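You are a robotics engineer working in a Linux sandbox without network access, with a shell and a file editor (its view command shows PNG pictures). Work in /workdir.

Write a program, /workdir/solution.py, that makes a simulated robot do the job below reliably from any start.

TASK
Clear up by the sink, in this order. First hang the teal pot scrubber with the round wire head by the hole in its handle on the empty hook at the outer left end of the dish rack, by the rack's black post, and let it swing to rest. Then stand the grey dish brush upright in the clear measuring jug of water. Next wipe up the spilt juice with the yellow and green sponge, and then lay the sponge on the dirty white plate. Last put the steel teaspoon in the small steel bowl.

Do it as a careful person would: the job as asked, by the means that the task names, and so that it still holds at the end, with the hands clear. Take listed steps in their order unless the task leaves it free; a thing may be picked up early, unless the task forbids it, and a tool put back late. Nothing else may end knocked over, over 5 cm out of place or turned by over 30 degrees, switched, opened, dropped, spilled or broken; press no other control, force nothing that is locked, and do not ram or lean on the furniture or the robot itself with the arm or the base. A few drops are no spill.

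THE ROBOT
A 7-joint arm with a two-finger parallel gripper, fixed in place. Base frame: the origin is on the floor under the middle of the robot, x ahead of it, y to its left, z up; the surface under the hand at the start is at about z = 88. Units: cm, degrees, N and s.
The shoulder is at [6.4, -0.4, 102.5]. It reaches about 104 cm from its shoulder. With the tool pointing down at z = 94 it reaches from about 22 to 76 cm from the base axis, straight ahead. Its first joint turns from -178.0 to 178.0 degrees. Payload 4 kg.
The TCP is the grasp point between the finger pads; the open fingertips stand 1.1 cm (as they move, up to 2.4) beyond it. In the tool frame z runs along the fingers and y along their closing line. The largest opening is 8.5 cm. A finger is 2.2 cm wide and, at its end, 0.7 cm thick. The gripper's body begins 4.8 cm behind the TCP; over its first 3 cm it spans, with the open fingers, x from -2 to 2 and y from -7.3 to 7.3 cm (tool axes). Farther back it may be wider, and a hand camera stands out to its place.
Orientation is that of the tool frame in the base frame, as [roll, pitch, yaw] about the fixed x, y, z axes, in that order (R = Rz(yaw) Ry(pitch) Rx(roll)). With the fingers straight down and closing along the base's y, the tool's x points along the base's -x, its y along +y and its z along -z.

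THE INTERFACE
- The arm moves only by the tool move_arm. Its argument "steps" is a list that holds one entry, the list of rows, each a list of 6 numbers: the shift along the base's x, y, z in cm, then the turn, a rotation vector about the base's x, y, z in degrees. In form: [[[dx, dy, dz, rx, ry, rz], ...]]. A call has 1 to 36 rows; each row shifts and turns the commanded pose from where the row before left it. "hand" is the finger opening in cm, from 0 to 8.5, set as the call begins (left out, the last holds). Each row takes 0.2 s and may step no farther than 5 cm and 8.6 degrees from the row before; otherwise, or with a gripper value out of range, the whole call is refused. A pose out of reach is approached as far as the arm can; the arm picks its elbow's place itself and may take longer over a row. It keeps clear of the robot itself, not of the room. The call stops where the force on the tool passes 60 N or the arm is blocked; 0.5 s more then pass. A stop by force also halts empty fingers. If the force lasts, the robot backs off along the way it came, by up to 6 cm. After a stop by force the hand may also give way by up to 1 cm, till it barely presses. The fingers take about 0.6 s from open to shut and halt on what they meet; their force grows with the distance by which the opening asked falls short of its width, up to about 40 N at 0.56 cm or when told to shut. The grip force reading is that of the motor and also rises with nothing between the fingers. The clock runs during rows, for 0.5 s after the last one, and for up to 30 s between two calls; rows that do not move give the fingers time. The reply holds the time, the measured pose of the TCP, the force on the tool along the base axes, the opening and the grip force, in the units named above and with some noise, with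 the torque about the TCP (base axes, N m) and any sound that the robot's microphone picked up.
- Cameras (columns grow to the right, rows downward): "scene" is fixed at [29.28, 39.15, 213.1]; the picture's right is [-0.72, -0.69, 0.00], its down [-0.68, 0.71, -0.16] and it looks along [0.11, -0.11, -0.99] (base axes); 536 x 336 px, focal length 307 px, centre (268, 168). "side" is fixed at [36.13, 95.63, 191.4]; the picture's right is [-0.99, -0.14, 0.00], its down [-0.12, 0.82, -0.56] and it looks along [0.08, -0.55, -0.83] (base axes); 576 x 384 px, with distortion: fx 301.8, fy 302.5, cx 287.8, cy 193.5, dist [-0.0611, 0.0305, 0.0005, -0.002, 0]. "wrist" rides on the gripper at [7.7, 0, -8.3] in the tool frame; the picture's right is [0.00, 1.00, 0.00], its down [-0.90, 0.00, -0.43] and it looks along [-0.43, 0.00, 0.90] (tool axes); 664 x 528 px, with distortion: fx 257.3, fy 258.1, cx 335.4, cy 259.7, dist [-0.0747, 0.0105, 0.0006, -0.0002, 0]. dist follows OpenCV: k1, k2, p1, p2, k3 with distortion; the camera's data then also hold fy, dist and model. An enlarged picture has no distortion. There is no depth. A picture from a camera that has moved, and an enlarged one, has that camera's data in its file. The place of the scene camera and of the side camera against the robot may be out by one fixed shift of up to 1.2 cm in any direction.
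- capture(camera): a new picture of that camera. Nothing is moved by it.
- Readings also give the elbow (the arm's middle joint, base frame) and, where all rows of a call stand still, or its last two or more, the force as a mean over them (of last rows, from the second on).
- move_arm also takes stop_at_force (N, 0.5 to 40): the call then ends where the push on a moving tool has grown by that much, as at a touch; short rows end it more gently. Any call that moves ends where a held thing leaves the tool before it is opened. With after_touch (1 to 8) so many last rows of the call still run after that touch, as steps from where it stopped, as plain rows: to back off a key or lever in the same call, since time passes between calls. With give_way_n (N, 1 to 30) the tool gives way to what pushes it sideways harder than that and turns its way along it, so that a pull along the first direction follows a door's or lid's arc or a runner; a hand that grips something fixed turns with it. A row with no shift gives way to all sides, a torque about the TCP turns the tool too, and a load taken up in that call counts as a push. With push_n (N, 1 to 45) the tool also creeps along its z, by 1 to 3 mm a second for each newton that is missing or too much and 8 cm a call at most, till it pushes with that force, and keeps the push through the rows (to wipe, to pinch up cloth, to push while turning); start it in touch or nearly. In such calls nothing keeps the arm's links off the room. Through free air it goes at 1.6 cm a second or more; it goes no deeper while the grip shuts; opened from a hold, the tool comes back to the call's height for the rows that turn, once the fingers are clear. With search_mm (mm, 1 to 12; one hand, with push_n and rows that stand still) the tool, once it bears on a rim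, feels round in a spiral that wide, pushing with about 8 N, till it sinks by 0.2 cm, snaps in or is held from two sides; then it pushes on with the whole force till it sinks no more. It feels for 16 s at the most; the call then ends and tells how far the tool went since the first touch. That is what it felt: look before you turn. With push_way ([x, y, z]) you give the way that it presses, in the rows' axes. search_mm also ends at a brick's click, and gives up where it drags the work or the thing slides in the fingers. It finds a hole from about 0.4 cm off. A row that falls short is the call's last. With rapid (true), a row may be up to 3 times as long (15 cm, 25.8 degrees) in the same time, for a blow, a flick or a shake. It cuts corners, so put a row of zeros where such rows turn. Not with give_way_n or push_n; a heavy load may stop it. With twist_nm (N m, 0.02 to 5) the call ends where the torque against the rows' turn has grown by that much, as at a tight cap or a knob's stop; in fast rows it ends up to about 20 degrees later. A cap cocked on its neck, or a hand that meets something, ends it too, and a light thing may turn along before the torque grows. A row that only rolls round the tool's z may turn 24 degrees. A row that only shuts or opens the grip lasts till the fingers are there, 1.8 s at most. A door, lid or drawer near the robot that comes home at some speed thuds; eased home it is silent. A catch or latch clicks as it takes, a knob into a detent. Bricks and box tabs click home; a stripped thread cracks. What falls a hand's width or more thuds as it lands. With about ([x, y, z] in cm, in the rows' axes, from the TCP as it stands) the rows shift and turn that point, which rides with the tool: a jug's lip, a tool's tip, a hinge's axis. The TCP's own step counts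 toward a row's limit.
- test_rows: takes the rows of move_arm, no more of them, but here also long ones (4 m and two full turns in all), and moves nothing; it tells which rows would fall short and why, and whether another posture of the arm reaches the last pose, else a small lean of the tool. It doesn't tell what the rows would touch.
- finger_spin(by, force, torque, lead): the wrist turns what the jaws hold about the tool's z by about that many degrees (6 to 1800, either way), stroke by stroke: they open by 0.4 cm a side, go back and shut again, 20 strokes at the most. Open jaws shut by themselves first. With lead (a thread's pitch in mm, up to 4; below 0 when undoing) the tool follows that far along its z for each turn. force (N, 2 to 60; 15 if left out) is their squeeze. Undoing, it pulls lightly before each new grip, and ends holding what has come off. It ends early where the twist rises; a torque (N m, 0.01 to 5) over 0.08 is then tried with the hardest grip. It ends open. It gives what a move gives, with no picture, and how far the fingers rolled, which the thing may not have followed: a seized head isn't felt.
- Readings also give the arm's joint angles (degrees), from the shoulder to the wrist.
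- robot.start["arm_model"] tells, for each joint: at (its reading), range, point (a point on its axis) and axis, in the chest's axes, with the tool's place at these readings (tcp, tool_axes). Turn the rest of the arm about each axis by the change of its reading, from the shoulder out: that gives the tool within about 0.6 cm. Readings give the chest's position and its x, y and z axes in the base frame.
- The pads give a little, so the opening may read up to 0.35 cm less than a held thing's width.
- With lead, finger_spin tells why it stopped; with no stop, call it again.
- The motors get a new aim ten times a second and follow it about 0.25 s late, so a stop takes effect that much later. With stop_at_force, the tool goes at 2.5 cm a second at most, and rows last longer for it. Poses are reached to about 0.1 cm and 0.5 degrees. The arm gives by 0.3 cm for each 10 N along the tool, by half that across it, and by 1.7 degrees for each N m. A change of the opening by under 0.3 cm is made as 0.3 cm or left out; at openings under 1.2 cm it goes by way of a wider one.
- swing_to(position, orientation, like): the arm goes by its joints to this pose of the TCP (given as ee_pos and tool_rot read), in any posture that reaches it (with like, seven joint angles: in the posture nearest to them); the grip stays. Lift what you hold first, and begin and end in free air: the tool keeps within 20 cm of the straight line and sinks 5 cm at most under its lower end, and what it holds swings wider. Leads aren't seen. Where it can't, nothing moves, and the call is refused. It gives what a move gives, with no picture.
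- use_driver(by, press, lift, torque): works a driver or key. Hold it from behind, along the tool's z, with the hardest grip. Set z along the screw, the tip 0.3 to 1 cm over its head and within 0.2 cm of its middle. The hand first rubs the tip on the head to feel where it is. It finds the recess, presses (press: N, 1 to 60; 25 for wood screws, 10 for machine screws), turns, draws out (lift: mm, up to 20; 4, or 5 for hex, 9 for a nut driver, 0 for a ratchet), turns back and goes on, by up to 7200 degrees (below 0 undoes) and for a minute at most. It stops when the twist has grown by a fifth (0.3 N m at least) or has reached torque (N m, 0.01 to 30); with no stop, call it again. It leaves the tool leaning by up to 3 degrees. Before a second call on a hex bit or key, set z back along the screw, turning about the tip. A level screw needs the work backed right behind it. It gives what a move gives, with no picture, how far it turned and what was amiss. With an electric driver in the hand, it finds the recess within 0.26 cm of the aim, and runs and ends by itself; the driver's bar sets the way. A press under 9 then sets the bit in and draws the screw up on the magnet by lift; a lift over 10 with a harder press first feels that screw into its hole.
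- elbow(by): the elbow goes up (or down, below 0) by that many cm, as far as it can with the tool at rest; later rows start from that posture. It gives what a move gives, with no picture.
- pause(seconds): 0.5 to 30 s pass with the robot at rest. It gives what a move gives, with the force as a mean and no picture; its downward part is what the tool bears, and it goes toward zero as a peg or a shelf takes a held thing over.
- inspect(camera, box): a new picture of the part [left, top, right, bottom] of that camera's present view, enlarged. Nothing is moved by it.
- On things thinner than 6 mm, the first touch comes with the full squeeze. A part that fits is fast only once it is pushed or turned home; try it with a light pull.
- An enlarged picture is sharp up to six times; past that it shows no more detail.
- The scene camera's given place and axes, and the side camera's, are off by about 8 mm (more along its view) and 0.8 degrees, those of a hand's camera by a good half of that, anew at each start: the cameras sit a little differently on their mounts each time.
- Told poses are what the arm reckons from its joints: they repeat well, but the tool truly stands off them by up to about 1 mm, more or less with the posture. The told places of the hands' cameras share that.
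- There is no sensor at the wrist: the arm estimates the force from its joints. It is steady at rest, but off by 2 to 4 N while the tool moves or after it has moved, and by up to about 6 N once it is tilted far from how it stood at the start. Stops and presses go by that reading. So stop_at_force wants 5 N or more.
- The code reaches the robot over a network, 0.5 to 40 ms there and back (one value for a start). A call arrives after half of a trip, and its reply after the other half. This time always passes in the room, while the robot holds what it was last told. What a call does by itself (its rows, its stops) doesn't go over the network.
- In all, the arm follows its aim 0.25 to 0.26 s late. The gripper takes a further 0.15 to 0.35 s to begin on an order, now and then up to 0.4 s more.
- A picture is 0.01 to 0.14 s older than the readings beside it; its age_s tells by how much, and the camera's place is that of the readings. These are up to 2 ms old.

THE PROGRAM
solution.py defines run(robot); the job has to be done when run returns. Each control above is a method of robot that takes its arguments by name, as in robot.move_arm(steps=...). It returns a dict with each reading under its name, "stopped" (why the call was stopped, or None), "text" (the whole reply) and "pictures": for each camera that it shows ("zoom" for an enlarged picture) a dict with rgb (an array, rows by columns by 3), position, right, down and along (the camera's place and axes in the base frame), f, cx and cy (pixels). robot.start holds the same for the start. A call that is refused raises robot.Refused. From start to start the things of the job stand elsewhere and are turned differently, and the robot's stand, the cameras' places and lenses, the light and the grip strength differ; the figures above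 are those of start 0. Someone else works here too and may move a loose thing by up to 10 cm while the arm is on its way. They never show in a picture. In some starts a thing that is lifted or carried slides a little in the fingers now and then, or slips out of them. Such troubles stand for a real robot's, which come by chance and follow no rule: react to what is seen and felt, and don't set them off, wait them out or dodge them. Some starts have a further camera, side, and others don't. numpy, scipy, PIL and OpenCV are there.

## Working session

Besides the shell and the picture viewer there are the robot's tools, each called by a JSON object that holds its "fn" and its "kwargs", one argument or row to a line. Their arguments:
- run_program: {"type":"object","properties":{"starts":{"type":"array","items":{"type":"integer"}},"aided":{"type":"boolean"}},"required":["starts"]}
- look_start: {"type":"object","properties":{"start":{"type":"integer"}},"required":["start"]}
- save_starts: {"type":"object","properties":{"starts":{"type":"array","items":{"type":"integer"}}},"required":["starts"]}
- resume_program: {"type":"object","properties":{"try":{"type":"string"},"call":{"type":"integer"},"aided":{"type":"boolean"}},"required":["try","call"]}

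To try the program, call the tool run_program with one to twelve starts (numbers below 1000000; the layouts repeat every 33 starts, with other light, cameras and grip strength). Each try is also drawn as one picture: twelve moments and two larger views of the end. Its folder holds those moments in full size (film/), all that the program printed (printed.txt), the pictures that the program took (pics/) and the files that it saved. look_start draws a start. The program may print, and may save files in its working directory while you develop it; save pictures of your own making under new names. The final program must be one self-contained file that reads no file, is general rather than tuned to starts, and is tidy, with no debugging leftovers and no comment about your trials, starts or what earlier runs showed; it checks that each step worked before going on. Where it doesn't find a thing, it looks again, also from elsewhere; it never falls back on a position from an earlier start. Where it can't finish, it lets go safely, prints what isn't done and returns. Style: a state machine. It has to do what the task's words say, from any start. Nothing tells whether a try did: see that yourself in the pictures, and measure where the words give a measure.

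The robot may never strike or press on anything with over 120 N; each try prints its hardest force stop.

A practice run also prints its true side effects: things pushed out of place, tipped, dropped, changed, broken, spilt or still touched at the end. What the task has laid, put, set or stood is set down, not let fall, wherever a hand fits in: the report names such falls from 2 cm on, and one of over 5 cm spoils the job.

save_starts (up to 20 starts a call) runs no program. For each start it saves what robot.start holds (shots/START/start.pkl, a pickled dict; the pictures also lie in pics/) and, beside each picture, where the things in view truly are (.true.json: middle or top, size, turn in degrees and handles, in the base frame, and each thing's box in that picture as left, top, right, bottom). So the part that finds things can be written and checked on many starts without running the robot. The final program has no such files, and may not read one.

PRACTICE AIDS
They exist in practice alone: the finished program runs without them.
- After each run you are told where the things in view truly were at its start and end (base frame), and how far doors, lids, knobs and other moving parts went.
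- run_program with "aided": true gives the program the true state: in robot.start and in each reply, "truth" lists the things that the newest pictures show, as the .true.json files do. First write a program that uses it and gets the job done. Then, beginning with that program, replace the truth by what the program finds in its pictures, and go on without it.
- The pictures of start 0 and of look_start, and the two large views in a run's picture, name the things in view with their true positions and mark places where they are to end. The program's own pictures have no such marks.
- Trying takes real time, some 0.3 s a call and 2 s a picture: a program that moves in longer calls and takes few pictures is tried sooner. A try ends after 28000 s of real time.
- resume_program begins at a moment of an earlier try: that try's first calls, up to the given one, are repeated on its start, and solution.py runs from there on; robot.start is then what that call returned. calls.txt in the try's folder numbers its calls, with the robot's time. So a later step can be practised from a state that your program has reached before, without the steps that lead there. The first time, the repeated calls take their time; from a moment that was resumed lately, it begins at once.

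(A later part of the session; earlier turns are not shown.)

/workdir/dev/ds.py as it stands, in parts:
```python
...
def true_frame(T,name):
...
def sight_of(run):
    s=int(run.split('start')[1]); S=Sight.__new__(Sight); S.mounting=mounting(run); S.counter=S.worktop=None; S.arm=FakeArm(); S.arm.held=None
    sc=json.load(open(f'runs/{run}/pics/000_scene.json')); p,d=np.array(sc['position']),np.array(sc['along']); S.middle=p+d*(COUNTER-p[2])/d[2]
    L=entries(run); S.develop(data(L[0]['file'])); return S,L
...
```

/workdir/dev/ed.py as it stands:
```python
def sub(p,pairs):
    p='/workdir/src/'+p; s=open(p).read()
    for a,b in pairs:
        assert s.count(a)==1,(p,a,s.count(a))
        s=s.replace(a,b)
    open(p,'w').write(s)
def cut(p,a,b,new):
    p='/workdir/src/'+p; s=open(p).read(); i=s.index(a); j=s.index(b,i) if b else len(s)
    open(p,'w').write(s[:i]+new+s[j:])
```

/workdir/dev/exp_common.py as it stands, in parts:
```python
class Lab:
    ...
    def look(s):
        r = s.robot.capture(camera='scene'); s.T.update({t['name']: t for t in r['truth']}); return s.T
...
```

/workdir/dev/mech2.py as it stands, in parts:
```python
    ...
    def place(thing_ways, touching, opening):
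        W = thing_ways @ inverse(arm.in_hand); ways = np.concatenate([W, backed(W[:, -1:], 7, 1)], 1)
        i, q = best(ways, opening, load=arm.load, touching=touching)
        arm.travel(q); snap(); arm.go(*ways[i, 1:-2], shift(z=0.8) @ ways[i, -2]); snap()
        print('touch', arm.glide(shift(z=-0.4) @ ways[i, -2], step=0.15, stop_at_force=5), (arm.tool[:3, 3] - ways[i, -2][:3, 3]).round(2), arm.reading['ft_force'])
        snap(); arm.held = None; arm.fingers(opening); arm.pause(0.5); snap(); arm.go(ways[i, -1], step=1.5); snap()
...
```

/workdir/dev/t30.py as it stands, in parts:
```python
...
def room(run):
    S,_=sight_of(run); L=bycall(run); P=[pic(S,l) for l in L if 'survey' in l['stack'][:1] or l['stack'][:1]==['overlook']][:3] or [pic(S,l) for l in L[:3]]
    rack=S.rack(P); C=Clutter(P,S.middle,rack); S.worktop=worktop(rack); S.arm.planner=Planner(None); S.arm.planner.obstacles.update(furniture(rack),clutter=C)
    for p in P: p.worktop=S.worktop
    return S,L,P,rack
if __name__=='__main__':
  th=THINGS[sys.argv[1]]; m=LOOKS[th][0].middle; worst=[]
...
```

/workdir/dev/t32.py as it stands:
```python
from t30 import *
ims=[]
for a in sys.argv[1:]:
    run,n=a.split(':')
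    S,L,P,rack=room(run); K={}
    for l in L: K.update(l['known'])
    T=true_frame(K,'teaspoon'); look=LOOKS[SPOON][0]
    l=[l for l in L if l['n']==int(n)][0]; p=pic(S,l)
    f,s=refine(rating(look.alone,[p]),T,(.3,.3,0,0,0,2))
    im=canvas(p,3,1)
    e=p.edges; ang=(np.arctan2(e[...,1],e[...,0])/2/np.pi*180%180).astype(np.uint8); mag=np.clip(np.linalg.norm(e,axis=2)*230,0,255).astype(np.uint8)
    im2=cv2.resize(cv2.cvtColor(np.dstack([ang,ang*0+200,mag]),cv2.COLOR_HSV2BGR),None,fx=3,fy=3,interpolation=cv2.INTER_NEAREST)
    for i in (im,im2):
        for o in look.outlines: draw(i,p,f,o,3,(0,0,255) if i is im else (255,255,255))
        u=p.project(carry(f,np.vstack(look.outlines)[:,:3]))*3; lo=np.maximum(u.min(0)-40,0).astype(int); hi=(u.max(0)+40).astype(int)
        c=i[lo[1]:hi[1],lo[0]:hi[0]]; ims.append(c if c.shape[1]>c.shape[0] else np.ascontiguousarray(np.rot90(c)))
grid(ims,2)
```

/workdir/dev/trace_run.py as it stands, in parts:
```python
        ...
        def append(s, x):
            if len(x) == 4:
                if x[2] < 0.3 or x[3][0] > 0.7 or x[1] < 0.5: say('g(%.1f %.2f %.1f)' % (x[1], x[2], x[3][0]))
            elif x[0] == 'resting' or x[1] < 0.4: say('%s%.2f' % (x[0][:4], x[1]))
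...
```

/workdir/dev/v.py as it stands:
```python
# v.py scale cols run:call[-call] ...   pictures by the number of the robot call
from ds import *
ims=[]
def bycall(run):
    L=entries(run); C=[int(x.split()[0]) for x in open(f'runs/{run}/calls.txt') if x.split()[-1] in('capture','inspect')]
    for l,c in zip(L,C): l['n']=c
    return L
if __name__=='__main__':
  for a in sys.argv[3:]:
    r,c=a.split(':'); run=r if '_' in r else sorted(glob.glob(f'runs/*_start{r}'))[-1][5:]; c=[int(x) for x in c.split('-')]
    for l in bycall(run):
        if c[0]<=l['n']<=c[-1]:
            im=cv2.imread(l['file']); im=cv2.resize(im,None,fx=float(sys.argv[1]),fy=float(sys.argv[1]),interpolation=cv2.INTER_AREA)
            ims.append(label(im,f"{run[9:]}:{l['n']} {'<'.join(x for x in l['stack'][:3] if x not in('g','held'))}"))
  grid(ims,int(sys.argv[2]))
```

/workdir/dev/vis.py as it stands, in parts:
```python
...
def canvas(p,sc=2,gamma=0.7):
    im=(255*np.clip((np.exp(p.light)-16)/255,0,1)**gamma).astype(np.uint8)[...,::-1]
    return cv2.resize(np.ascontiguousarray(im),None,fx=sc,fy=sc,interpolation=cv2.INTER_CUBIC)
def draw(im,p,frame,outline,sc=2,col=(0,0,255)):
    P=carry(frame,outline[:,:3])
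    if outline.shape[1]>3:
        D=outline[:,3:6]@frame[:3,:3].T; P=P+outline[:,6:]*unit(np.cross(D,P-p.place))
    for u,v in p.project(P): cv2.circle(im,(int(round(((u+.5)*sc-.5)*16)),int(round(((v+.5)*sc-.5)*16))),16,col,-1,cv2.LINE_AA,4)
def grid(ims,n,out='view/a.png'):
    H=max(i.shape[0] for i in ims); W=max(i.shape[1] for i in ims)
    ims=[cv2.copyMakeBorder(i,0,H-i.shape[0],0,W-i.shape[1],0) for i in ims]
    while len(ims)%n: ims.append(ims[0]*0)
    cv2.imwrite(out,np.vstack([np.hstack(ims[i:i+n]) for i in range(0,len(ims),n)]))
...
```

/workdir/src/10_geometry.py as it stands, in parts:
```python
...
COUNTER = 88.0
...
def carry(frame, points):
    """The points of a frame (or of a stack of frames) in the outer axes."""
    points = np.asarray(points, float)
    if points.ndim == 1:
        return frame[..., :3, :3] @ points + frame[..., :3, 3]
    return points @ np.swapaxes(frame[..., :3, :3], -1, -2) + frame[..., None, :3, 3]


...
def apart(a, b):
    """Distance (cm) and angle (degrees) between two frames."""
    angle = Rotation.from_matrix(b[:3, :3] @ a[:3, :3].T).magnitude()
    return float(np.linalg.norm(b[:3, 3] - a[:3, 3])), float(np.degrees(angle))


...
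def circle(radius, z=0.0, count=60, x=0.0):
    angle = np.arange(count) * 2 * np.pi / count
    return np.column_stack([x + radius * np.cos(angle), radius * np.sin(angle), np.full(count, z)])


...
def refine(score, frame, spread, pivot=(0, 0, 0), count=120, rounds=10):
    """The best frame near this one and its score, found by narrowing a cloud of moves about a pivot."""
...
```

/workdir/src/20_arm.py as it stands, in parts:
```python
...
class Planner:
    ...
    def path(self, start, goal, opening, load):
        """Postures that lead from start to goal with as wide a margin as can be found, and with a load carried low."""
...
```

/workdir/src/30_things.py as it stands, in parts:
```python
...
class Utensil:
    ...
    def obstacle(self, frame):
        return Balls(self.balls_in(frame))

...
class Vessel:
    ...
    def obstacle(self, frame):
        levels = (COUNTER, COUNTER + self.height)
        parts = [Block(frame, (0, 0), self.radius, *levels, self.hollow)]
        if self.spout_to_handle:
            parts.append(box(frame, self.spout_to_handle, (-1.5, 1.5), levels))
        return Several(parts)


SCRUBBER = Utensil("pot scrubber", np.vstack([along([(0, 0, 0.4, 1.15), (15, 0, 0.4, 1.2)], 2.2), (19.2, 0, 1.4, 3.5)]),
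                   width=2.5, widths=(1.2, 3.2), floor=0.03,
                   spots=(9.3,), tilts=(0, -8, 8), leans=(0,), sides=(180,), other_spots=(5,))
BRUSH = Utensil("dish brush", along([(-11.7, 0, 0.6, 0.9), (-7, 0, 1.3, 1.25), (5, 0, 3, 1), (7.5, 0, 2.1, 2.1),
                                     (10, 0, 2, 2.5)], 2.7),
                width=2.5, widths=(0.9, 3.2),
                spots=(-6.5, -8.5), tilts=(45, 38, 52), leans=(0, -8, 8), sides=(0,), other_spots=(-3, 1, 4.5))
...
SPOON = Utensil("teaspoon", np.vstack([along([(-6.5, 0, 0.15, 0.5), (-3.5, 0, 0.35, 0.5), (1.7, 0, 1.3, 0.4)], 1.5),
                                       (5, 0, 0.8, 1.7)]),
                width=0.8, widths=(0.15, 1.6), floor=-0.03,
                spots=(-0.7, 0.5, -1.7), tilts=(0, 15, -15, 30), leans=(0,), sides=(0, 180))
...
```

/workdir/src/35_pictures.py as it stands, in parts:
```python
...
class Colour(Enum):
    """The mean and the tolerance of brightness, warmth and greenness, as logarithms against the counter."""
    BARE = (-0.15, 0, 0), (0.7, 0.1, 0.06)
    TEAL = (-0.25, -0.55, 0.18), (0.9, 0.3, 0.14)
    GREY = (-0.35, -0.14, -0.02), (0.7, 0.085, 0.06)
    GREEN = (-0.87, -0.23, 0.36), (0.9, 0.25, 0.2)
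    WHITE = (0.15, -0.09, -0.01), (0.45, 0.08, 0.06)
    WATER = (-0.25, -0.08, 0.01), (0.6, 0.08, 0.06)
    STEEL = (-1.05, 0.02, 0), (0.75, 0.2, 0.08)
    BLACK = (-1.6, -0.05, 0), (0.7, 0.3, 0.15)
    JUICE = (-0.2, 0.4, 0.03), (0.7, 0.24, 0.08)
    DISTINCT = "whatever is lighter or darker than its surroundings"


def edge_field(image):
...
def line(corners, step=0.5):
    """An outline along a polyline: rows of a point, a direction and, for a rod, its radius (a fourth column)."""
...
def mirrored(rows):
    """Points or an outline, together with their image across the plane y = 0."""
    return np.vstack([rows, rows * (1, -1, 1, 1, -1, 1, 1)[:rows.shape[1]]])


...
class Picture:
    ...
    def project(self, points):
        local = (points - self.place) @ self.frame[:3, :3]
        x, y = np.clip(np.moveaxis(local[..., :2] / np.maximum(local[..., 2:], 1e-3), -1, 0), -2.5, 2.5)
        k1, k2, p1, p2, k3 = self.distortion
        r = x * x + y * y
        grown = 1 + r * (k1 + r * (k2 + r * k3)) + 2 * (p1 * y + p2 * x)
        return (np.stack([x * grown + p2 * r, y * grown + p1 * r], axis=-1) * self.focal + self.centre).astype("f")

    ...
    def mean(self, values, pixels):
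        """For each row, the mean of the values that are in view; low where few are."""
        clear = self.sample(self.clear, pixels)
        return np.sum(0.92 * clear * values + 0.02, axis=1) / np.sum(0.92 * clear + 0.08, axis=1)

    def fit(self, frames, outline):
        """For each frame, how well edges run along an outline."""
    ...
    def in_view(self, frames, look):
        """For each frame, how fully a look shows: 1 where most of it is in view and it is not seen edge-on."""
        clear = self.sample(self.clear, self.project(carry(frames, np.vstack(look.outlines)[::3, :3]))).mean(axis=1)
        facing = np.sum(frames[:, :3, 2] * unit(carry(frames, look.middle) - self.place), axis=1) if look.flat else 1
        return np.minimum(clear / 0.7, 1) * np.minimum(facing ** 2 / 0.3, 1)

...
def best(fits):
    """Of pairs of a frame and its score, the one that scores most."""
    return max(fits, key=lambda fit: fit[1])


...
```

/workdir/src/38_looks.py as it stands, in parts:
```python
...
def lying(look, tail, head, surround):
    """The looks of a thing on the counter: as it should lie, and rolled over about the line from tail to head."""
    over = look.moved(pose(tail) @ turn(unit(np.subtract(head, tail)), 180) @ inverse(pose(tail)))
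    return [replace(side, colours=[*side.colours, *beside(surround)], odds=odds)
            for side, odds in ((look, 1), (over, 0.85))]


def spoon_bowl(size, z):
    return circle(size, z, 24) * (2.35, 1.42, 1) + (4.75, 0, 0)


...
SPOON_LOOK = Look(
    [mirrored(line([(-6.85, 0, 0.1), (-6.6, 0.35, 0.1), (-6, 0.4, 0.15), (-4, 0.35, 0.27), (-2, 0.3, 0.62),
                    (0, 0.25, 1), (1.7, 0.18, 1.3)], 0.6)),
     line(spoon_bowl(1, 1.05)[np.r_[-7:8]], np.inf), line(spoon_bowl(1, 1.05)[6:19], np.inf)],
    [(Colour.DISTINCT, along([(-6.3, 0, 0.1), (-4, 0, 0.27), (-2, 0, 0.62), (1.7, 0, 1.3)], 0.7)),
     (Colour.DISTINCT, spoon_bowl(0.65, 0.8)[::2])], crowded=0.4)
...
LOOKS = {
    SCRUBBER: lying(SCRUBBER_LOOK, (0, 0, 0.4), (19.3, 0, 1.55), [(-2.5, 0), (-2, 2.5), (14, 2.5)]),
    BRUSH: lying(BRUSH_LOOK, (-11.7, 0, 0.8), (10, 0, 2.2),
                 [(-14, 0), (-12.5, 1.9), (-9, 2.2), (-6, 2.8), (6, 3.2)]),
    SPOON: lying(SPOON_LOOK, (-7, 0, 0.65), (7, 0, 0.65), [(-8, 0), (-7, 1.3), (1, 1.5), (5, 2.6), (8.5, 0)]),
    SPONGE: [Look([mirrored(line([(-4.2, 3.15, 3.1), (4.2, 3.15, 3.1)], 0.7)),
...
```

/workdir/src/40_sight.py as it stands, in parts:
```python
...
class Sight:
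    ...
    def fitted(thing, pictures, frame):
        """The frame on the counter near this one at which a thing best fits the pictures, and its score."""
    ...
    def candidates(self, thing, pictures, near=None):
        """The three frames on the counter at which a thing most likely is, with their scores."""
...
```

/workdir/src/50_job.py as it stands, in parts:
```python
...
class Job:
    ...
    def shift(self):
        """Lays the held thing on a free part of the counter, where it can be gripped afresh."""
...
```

View /workdir/view/a.png

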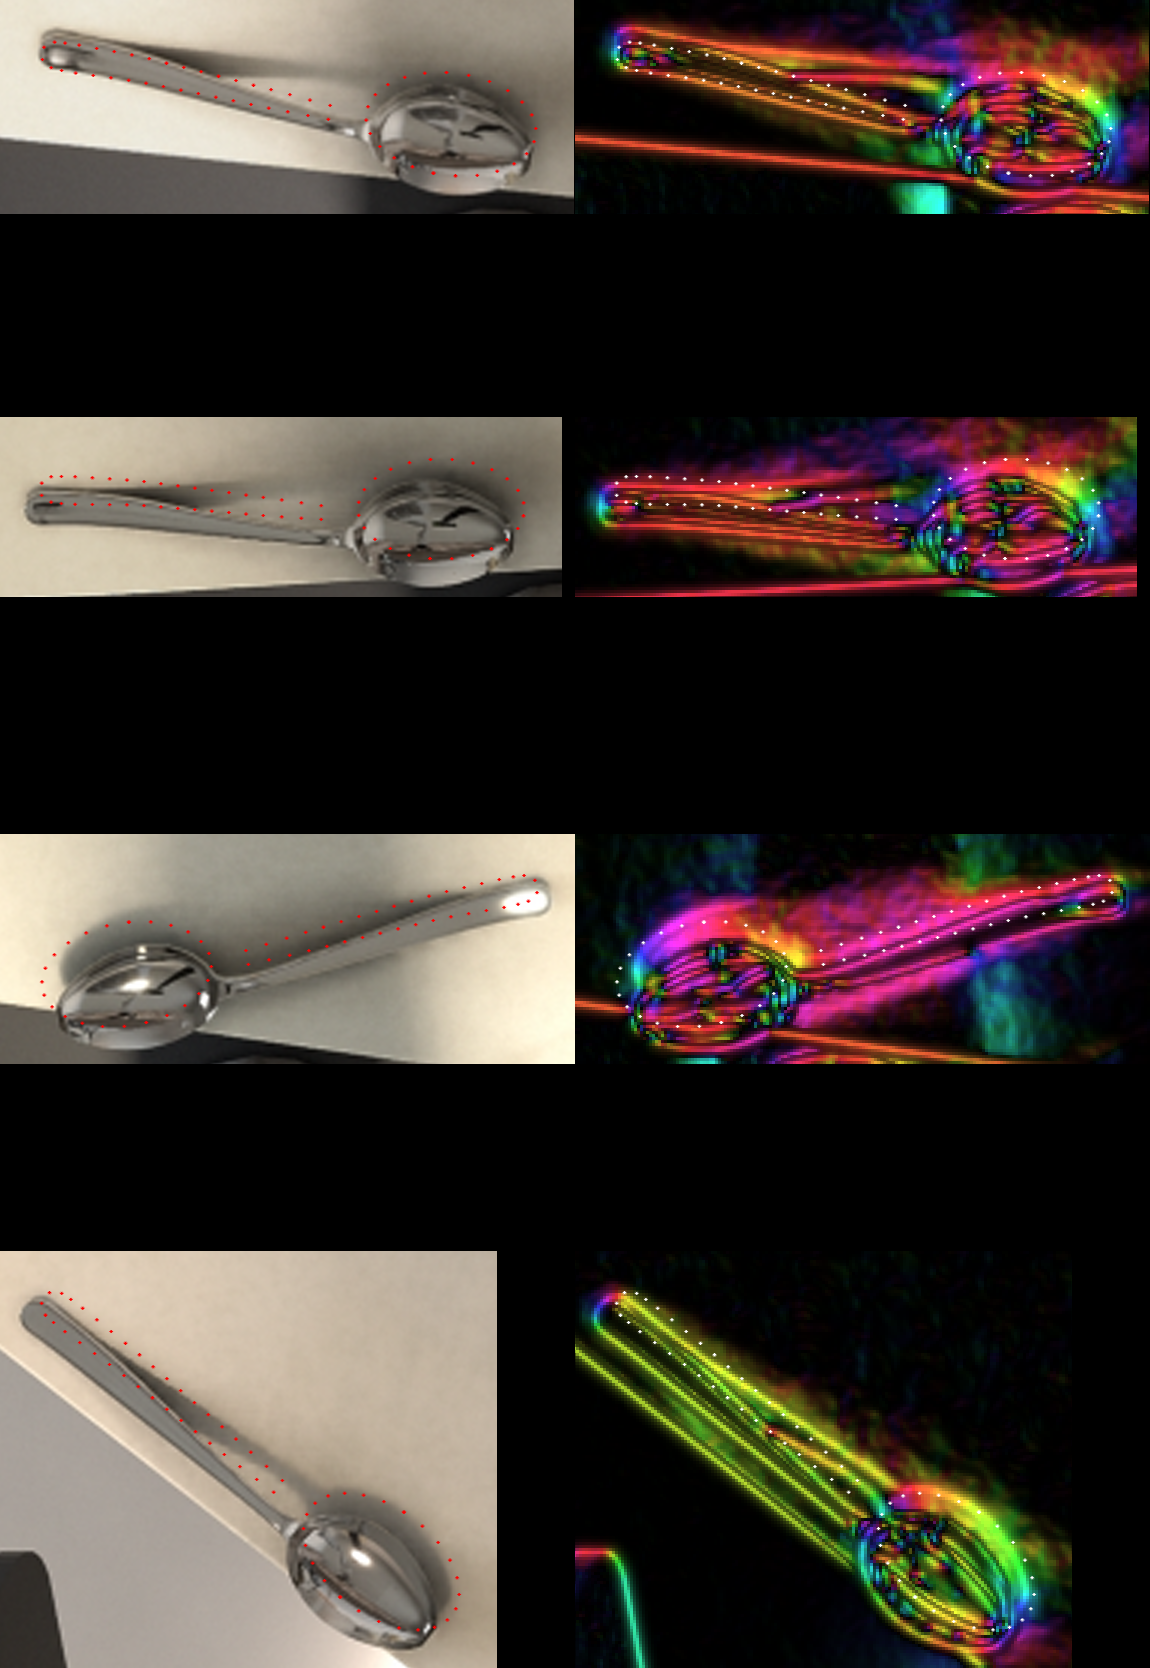

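```bash
cd /workdir/dev; export OMP_NUM_THREADS=1 OPENBLAS_NUM_THREADS=1; cat > t33.py <<'EOF'
# builds the spoon dataset: (run, n, kind, frame, label)
from t30 import *
out=[]; look=LOOKS[SPOON][0]; m=look.middle
for run in sorted(os.path.basename(os.path.dirname(f)) for f in glob.glob('runs/029*/log2.json')):
    S,L,P,rack=room(run); K={}
    for l in L: K.update(l['known'])
    T=true_frame(K,'teaspoon')
    for u in (SCRUBBER,BRUSH):
        F=true_frame(K,u.name)
        if F is not None: S.arm.planner.obstacles[u.name]=u.obstacle(F)
    for l in L:
        p=pic(S,l)
        if l['kind']=='wrist':
            C=S.candidates(SPOON,[p]); wide=l
        if l['kind']=='zoom':
            u=np.array([np.linalg.norm(p.project(carry(f,m))-(166,132)) for f,s in C]); C2=[C[np.argmin(u)]]
        else: C2=C
        for f,s in C2:
            if np.linalg.norm(carry(f,m)-carry(T,m))>9: out.append((run,l['n'],l['kind'],f,'f'))
            elif np.linalg.norm(f[:3,3]-T[:3,3])>2.5: out.append((run,l['n'],l['kind'],f,'h'))
        if p.in_view(T[None],look)[0]>0.9: out.append((run,l['n'],l['kind'],T,'T'))
pickle.dump(out,open('/tmp/spoon_set.pkl','wb'))
import collections; print(collections.Counter((o[2],o[4]) for o in out))
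EOF
time python t33.py
```

```text
Counter({('wrist', 'f'): 133, ('zoom', 'f'): 63, ('wrist', 'T'): 48, ('zoom', 'T'): 47, ('wrist', 'h'): 23, ('zoom', 'h'): 13})
real	1m23.082s
user	1m22.160s
sys	0m0.843s
```

```bash
cd /workdir/dev; export OMP_NUM_THREADS=1 OPENBLAS_NUM_THREADS=1; cat > t34.py <<'EOF'
from t30 import *
import vis
D=pickle.load(open('/tmp/spoon_set.pkl','rb'))
def field(floor=0.1,ridge=0.0,rs=2.5,pre=0.8,a=0.6,b=1.1,bs=2.0):
    def edge_field(image):
        image = cv2.GaussianBlur(image, (0, 0), pre)
        du, dv = cv2.Sobel(image, -1, 1, 0), cv2.Sobel(image, -1, 0, 1)
        uu, vv, uv = (du * du).sum(axis=2), (dv * dv).sum(axis=2), (du * dv).sum(axis=2)
        strength = uu + vv
        grain = 6 * np.percentile(strength, 35) + floor
        sharp = np.dstack([vv - uu, -2 * uv]) / (cv2.dilate(strength, np.ones((3, 3))) + grain)[..., None]
        if ridge: sharp=sharp-ridge*cv2.GaussianBlur(sharp,(0,0),rs)
        return (a * sharp + b * cv2.GaussianBlur(sharp, (0, 0), bs)).astype(np.float32)
    return edge_field
_P={}
def load():
    for run in sorted({d[0] for d in D}):
        S,L,P,rack=room(run)
        for l in L: _P[run,l['n']]=(S,pic(S,l))
def evaluate(name,ef,looks=None):
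    if looks: LOOKS[SPOON]=looks
    for S,p in _P.values(): p.edges=ef(p.light)
    R={}
    for run,n,kind,f,lab in D:
        S,p=_P[run,n]; g,s=S.fitted(SPOON,[p],f); e=err(g,f)
        if lab=='T' and (np.hypot(*e[:2])>1.5 or abs(e[2])>10): s=0
        if lab=='h' : 
            T=[d[3] for d in D if d[0]==run and d[4]=='T'][0]
            if apart(g,T)[0]<2 and apart(g,T)[1]<15: continue
        R.setdefault((kind,lab=='T'),[]).append((s,np.hypot(*e[:2]),run[9:],n,g))
    o=name.ljust(22)
    for kind in('wrist','zoom'):
        t=np.array([x[0] for x in R[kind,True]]); f=np.array([x[0] for x in R[kind,False]])
        o+=' %s T %s F %s auc %.3f err %.2f'%(kind,np.percentile(t,[0,10,50]),np.percentile(f,[50,90,100]),np.mean(t[:,None]>f),np.mean([x[1] for x in R[kind,True] if x[0]]))
    print(o,flush=True); return R
if __name__=='__main__':
    load()
    for a in sys.argv[1:]: evaluate(a,eval('field(%s)'%a))
EOF
(python t34.py "" "floor=.5" "floor=1.5" "floor=4" > /tmp/a.txt 2>&1 &  python t34.py "ridge=.5,rs=4" "ridge=.8,rs=4" "floor=.5,a=1.1,b=.5" "floor=.5,a=0,b=1.7,bs=1" > /tmp/b.txt 2>&1; wait; cat /tmp/a.txt /tmp/b.txt)
```

```text
ridge=.5,rs=4          wrist T [0.   0.   0.14] F [0.1  0.16 0.27] auc 0.691 err 0.44 zoom T [0.   0.09 0.17] F [0.08 0.14 0.19] auc 0.847 err 0.54
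ridge=.8,rs=4          wrist T [0.   0.   0.11] F [0.08 0.13 0.24] auc 0.692 err 0.42 zoom T [0.   0.   0.12] F [0.06 0.11 0.15] auc 0.785 err 0.52
floor=.5,a=1.1,b=.5    wrist T [0.   0.   0.18] F [0.13 0.21 0.35] auc 0.690 err 0.41 zoom T [0.   0.12 0.21] F [0.1  0.17 0.24] auc 0.848 err 0.52
floor=.5,a=0,b=1.7,bs=1 wrist T [0.   0.07 0.18] F [0.12 0.21 0.35] auc 0.693 err 0.44 zoom T [0.12 0.14 0.21] F [0.1  0.17 0.23] auc 0.915 err 0.54
```

```bash
cd /workdir/dev; export OMP_NUM_THREADS=1 OPENBLAS_NUM_THREADS=1; cat /tmp/a.txt; sed -i 's/p=pic(S,l)$/p=pic(S,l); p.edges=field(floor=1.5,a=1.2,b=.5)(p.light)/; s/from t30 import/from t34 import/' t32.py; python t32.py 029_start25:13 029_start91:14 029_start29:13 029_start30:23
```

```text
(no output)
```

View /workdir/view/a.png

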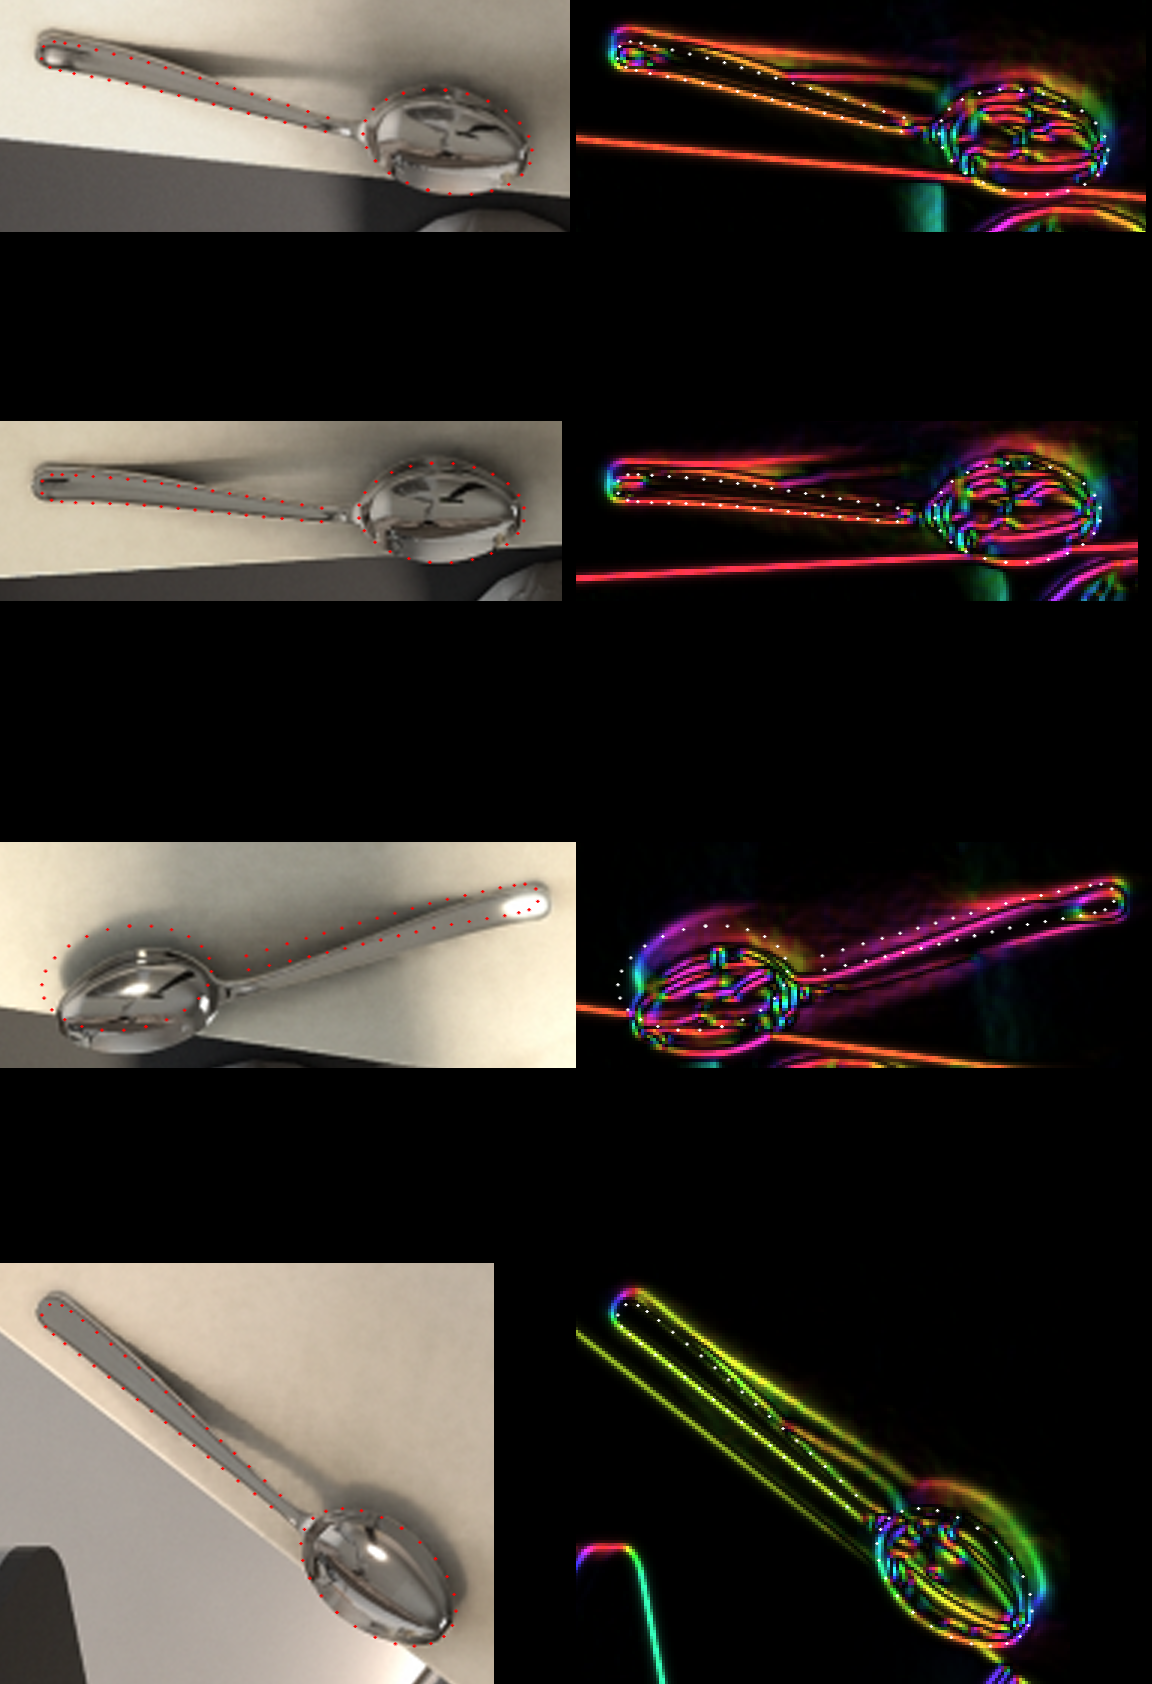

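```bash
cd /workdir/dev; export OMP_NUM_THREADS=1 OPENBLAS_NUM_THREADS=1; cat > t35.py <<'EOF'
from t30 import *
ims=[]
def busy(p,s=0.35,c=0.3):
    g=cv2.GaussianBlur(p.light.mean(axis=2),(0,0),0.7); du,dv=cv2.Sobel(g,-1,1,0),cv2.Sobel(g,-1,0,1)
    px=p.focal[0]/(p.place[2]-COUNTER)
    uu,vv,uv=(cv2.GaussianBlur(x,(0,0),s*px) for x in(du*du,dv*dv,du*dv))
    m=(uu+vv-np.hypot(uu-vv,2*uv))/2
    return m/(m+c)
for a in sys.argv[1:]:
    run,n=a.split(':')
    S,L,P,rack=room(run)
    l=[l for l in L if l['n']==int(n)][0]; p=pic(S,l); b=busy(p,c=.05)
    sc=1 if l['kind']=='wrist' else 2
    ims+=[canvas(p,sc,1),cv2.resize(cv2.cvtColor((b*255).astype(np.uint8),cv2.COLOR_GRAY2BGR),None,fx=sc,fy=sc)]
grid(ims,2)
EOF
python t35.py 029_start95:12 029_start45:12 029_start25:13
```

```text
(no output)
```

View /workdir/view/a.png

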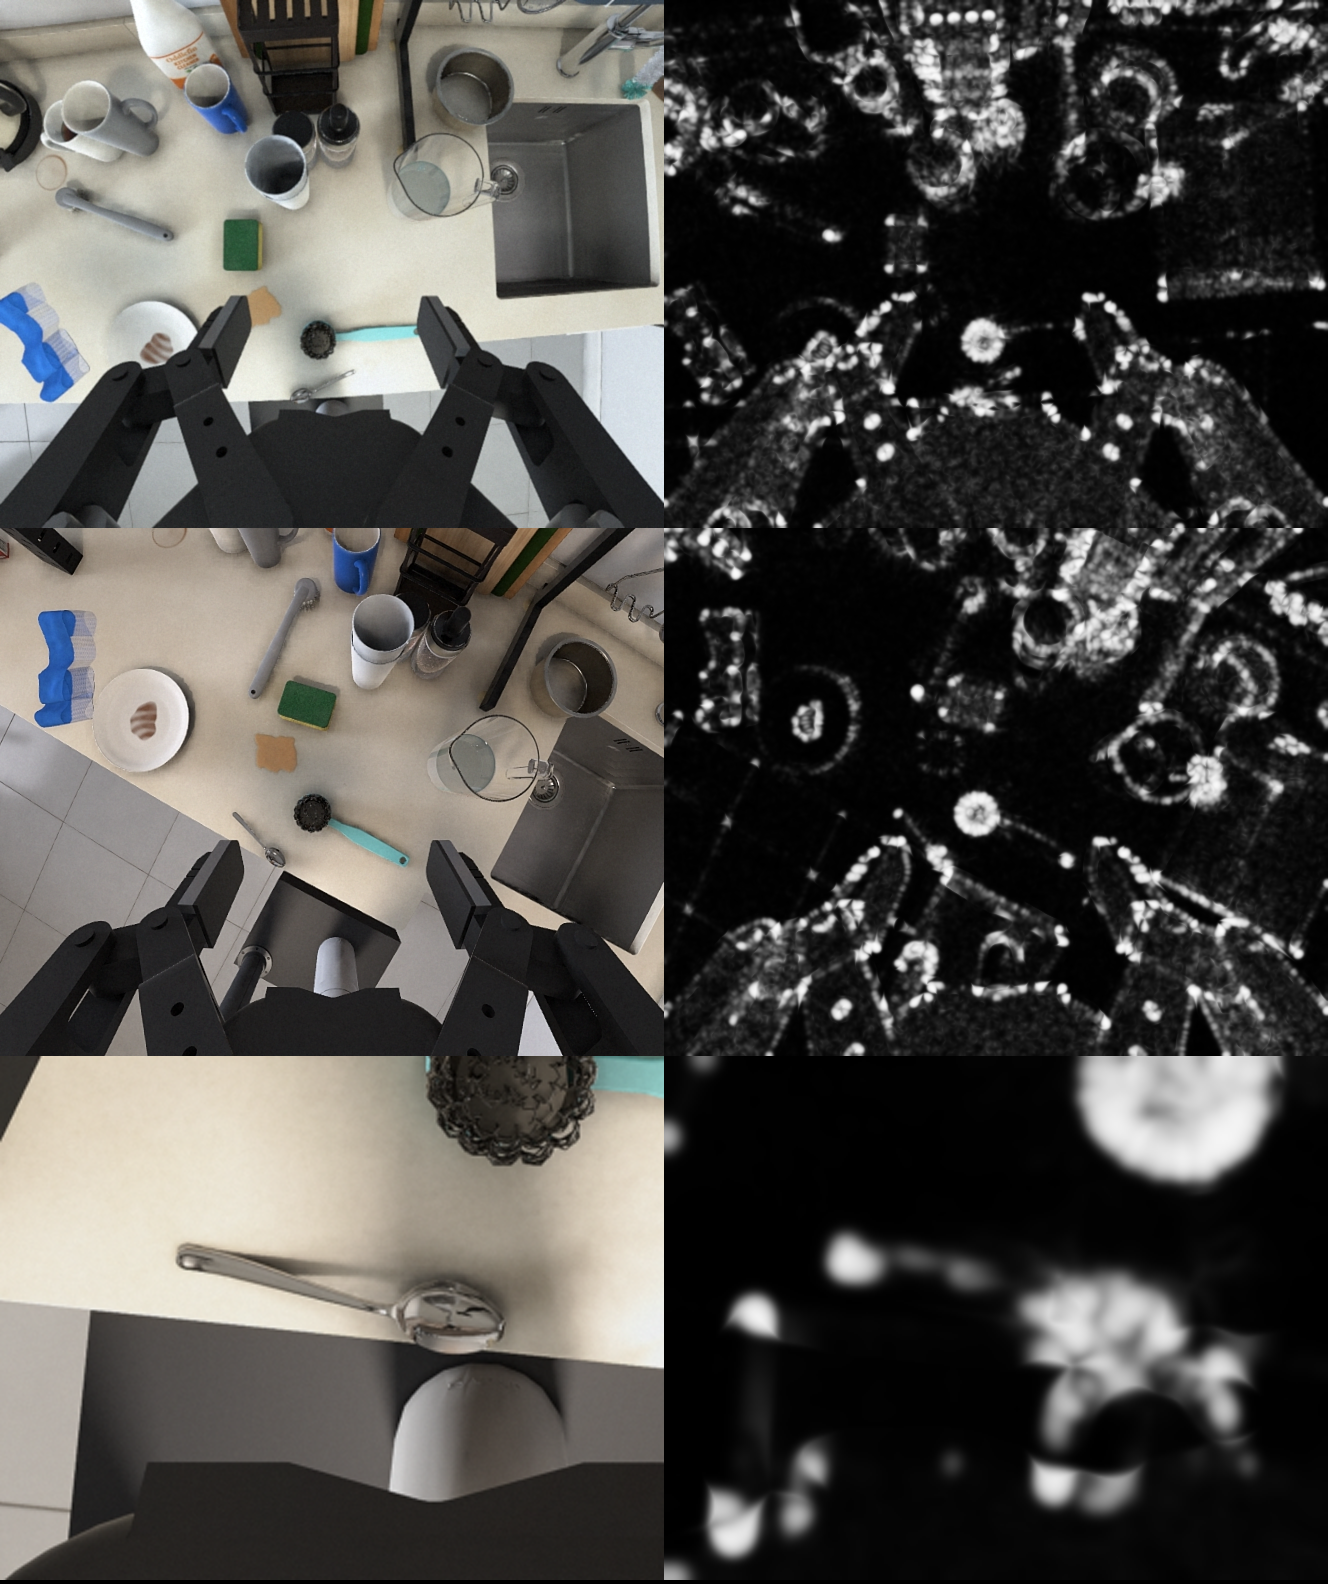

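```bash
cd /workdir/dev; export OMP_NUM_THREADS=1 OPENBLAS_NUM_THREADS=1; free -m | head -2; cat > t36.py <<'EOF'
# more true spoon pictures (close), then fit of the spoon's shape
from t34 import *
items=[]
for run in sorted(os.path.basename(os.path.dirname(f)) for f in glob.glob('runs/*/log2.json')):
    if run[:3] not in('023','025','028','029'): continue
    S,_=sight_of(run); L=bycall(run); K={}
    for l in L: 
        if run[:3]=='029': K.update(l['known'])
    n=0
    for l in L:
        if run[:3]!='029':
            if not(l['step'].startswith('put') and not l['held'] and 'pick' in l['stack']+['pick']*('search' in l['stack']) and 'teaspoon' in l['truth']): continue
            K=l['truth']
        elif l['kind']!='zoom': continue
        T=true_frame(K,'teaspoon'); p=pic(S,l)
        if K['teaspoon'].get('tilt',0)>5 or p.in_view(T[None],SPOON_LOOK)[0]<.9 or n>1: continue
        n+=1; p.edges=field(floor=1.5,a=1.2,b=.5)(p.light); p.light=p.tone=p.glare=None
        items.append([run,l['n'],p,T])
print(len(items))
xs=np.array([-6.6,-6,-4,-2,0,1.7])
def model(q):
    w,z,(tail,bx,a,b,bz,egg,slope,r)=q[:6],q[6:12],q[12:]
    h=np.vstack([(tail,0,z[0]),np.c_[xs,w,z]]); o=mirrored(line(h,.6))
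    c=circle(1,0,24); c=np.c_[bx+a*c[:,0],b*c[:,1]*(1-egg*c[:,0]),bz+slope*c[:,0]]
    return [o,line(c[np.r_[-7:8]],np.inf),line(c[6:19],np.inf)]
q=np.array([.4,.47,.45,.35,.27,.18,.1,.15,.27,.62,1,1.3,-6.9,4.8,2.3,1.45,1.05,0,0,0])
def sc(p,F,M): return np.mean([w*p.fit(F,o) for w,o in zip((1.6,.7,.7),M)],axis=0)
for it in range(4):
    M=model(q)
    for I in items: I[3],s=best(refine(lambda F:sc(I[2],F,M),I[3]@shift(*d),(.25,.25,0,0,0,1.5) if it==0 else (.05,.05,0,0,0,.4),count=80,rounds=7) for d in ([(0,0),(0,.5),(0,-.5)] if it==0 else [(0,0)]))
    def tot(q): M=model(q); return np.mean([sc(I[2],I[3][None],M)[0] for I in items])
    cur=tot(q)
    for st in(.08,.04):
        for k in range(19):
            for sgn in(1,-1):
                while True:
                    q2=q.copy(); q2[k]+=sgn*st*(.5 if k<6 else 1); v=tot(q2)
                    if v>cur+1e-4: q,cur=q2,v
                    else: break
    print(it,round(cur,3),q,flush=True)
M=model(q); print(np.mean([[I[2].fit(I[3][None],o)[0] for o in M] for I in items],axis=0))
pickle.dump([(I[0],I[1],I[3]) for I in items],open('/tmp/spoon_true.pkl','wb'))
ims=[]
for I in items[::4][:18]:
    S,_=sight_of(I[0]); l=[l for l in bycall(I[0]) if l['n']==I[1]][0]; p=pic(S,l); sc_=2; im=canvas(p,sc_,1)
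    for o in M: draw(im,p,I[3],o,sc_)
    u=p.project(carry(I[3],np.vstack(M)[:,:3]))*sc_; lo=np.maximum(u.min(0)-20,0).astype(int); hi=(u.max(0)+20).astype(int)
    c=im[lo[1]:hi[1],lo[0]:hi[0]]; c=c if c.shape[1]>c.shape[0] else np.ascontiguousarray(np.rot90(c)); f=min(420/c.shape[1],200/c.shape[0]); ims.append(cv2.resize(c,None,fx=f,fy=f))
grid(ims,3)
EOF
time python t36.py
```

```text
               total        used        free      shared  buff/cache   available
Mem:            3984         339        3540          13         324        3645
58
0 0.517 [ 0.42  0.45  0.45  0.35  0.25  0.18  0.26  0.15  0.19  0.66  1.08  1.34 -6.94  4.8   2.3   1.45  1.05  0.    0.    0.  ]
1 0.522 [ 0.42  0.45  0.45  0.37  0.25  0.18  0.26  0.15  0.19  0.66  1.08  1.34 -6.94  4.8   2.3   1.45  1.05  0.04  0.    0.  ]
2 0.526 [ 0.42  0.45  0.45  0.37  0.25  0.18  0.26  0.15  0.19  0.66  1.08  1.34 -6.94  4.8   2.3   1.45  1.05  0.04  0.    0.  ]
3 0.526 [ 0.42  0.45  0.45  0.37  0.25  0.18  0.26  0.15  0.19  0.66  1.08  1.34 -6.94  4.8   2.3   1.45  1.05  0.04  0.    0.  ]
[0.58 0.49 0.43]
real	0m19.393s
user	0m18.779s
sys	0m0.340s
```

View /workdir/view/a.png

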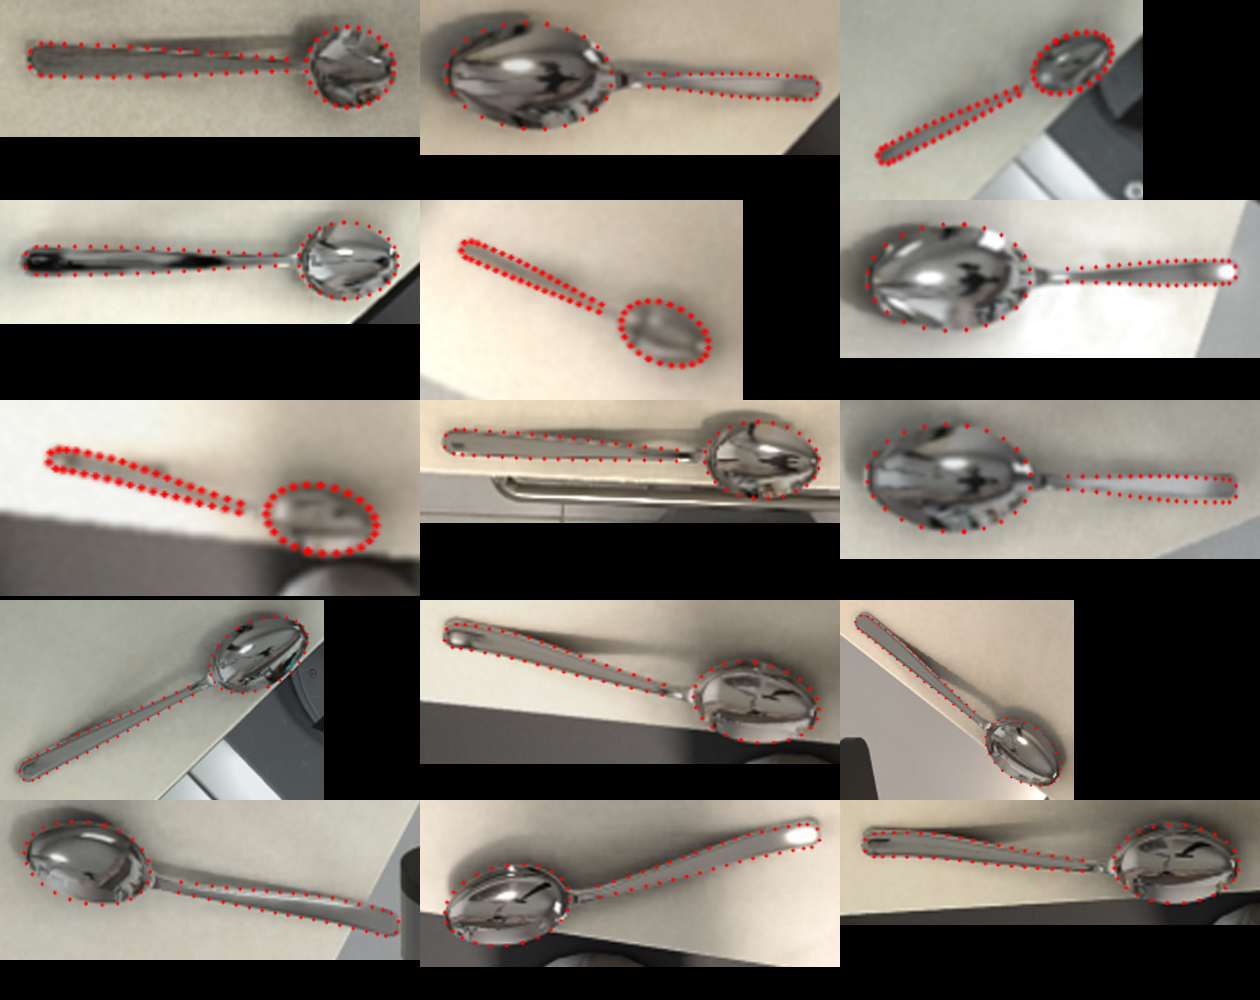

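```bash
cd /workdir/dev; export OMP_NUM_THREADS=1 OPENBLAS_NUM_THREADS=1; python - <<'EOF'
from ed import *
sub('38_looks.py',[("""    return circle(size, z, 24) * (2.35, 1.42, 1) + (4.75, 0, 0)""","""    return circle(size, z, 24) * (2.3, 1.45, 1) + (4.8, 0, 0)"""),
("""    [mirrored(line([(-6.85, 0, 0.1), (-6.6, 0.35, 0.1), (-6, 0.4, 0.15), (-4, 0.35, 0.27), (-2, 0.3, 0.62),
                    (0, 0.25, 1), (1.7, 0.18, 1.3)], 0.6)),""","""    [mirrored(line([(-6.95, 0, 0.2), (-6.6, 0.42, 0.2), (-4, 0.45, 0.2), (-2, 0.37, 0.66), (0, 0.25, 1.08),
                    (1.7, 0.18, 1.34)], 0.6)),""")])
sub('35_pictures.py',[("""    DISTINCT = "whatever is lighter or darker than its surroundings"
""","""    DISTINCT = "whatever is lighter or darker than its surroundings"
    GLINTING = "whatever has fine edges that run every way, as the reflections in a spoon's bowl"
""")])
EOF
cat > t37.py <<'EOF'
import t34
from t34 import *
from t34 import _P
import vis
for run,n,T in pickle.load(open('/tmp/spoon_true.pkl','rb')):
    if run[:3]!='029': D.append((run,n,'close',T,'T'))
def load():
    for run in sorted({d[0] for d in D}):
        S,L,P,rack=room(run); S.arm.planner=None
        for l in L:
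            if any(d[:2]==(run,l['n']) for d in D):
                p=pic(S,l); _P[run,l['n']]=(S,p)
def glint(p,s=0.35,c=0.05,g=0):
    im=cv2.GaussianBlur(p.light.mean(axis=2),(0,0),0.7); du,dv=cv2.Sobel(im,-1,1,0),cv2.Sobel(im,-1,0,1)
    px=p.focal[0]/(p.place[2]-COUNTER)
    uu,vv,uv=(cv2.GaussianBlur(x,(0,0),s*px) for x in(du*du,dv*dv,du*dv))
    m=(uu+vv-np.hypot(uu-vv,2*uv))/2
    return (m/(m+c+g*np.percentile(m,35))).astype(np.float32)
def looks(cols,crowded=.4):
    return lying(replace(SPOON_LOOK,colours=cols,crowded=crowded),(-7, 0, 0.65), (7, 0, 0.65), [(-8, 0), (-7, 1.3), (1, 1.5), (5, 2.6), (8.5, 0)])
H,B=SPOON_LOOK.colours[:2]; G=(Colour.GLINTING,spoon_bowl(.65,.8)[::2])
def go(name,cols,ef={},gl={},crowded=.4):
    LOOKS[SPOON]=looks(cols,crowded); ef=field(**ef); R={}
    for S,p in _P.values():
        p.edges=ef(p.light); p.layers[Colour.GLINTING]=glint(p,**gl)
    for run,n,kind,f,lab in D:
        S,p=_P[run,n]; g,s=S.fitted(SPOON,[p],f); e=err(g,f)
        if lab=='T' and (np.hypot(*e[:2])>1.5 or abs(e[2])>10): s=0
        if lab=='h' : 
            T=[d[3] for d in D if d[0]==run and d[4]=='T'][0]
            if apart(g,T)[0]<2 and apart(g,T)[1]<15: continue
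        R.setdefault((kind,lab=='T'),[]).append((s,np.hypot(*e[:2]),run,n,g))
    o=name.ljust(14)
    for kind in('wrist','zoom','close'):
        t=np.array([x[0] for x in R[kind,True]]); o+=' %s T %s'%(kind[0],np.percentile(t,[0,10,25,50]))
        if kind!='close': f=np.array([x[0] for x in R[kind,False]]); o+=' F %s auc %.3f'%(np.percentile(f,[50,90,100]),np.mean(t[:,None]>f))
    print(o,flush=True); return R
if __name__=='__main__':
    load()
    for a in sys.argv[1:]: eval('go(a,%s)'%a)
EOF
time python t37.py "[H,B]" "[H,G]" "[H,B,G]" "[H,G],dict(floor=.6)" "[H,G],{},dict(c=.015,g=3)"
```

```text
[H,B]          w T [0.   0.   0.14 0.18] F [0.14 0.21 0.3 ] auc 0.689 z T [0.   0.09 0.17 0.24] F [0.11 0.19 0.28] auc 0.849 c T [0.12 0.24 0.26 0.28]
[H,G]          w T [0.   0.09 0.16 0.21] F [0.08 0.2  0.3 ] auc 0.827 z T [0.15 0.16 0.2  0.26] F [0.05 0.19 0.3 ] auc 0.948 c T [0.13 0.24 0.27 0.3 ]
[H,B,G]        w T [0.   0.1  0.11 0.15] F [0.06 0.14 0.24] auc 0.852 z T [0.   0.12 0.14 0.18] F [0.03 0.15 0.22] auc 0.880 c T [0.08 0.19 0.2  0.22]
[H,G],dict(floor=.6) w T [0.   0.08 0.14 0.19] F [0.07 0.18 0.29] auc 0.817 z T [0.13 0.15 0.18 0.22] F [0.04 0.17 0.23] auc 0.959 c T [0.11 0.2  0.22 0.26]
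[H,G],{},dict(c=.015,g=3) w T [0.   0.1  0.18 0.24] F [0.1  0.23 0.33] auc 0.824 z T [0.   0.18 0.22 0.29] F [0.06 0.22 0.34] auc 0.910 c T [0.15 0.27 0.29 0.33]
real	3m3.350s
user	3m0.456s
sys	0m2.096s
```

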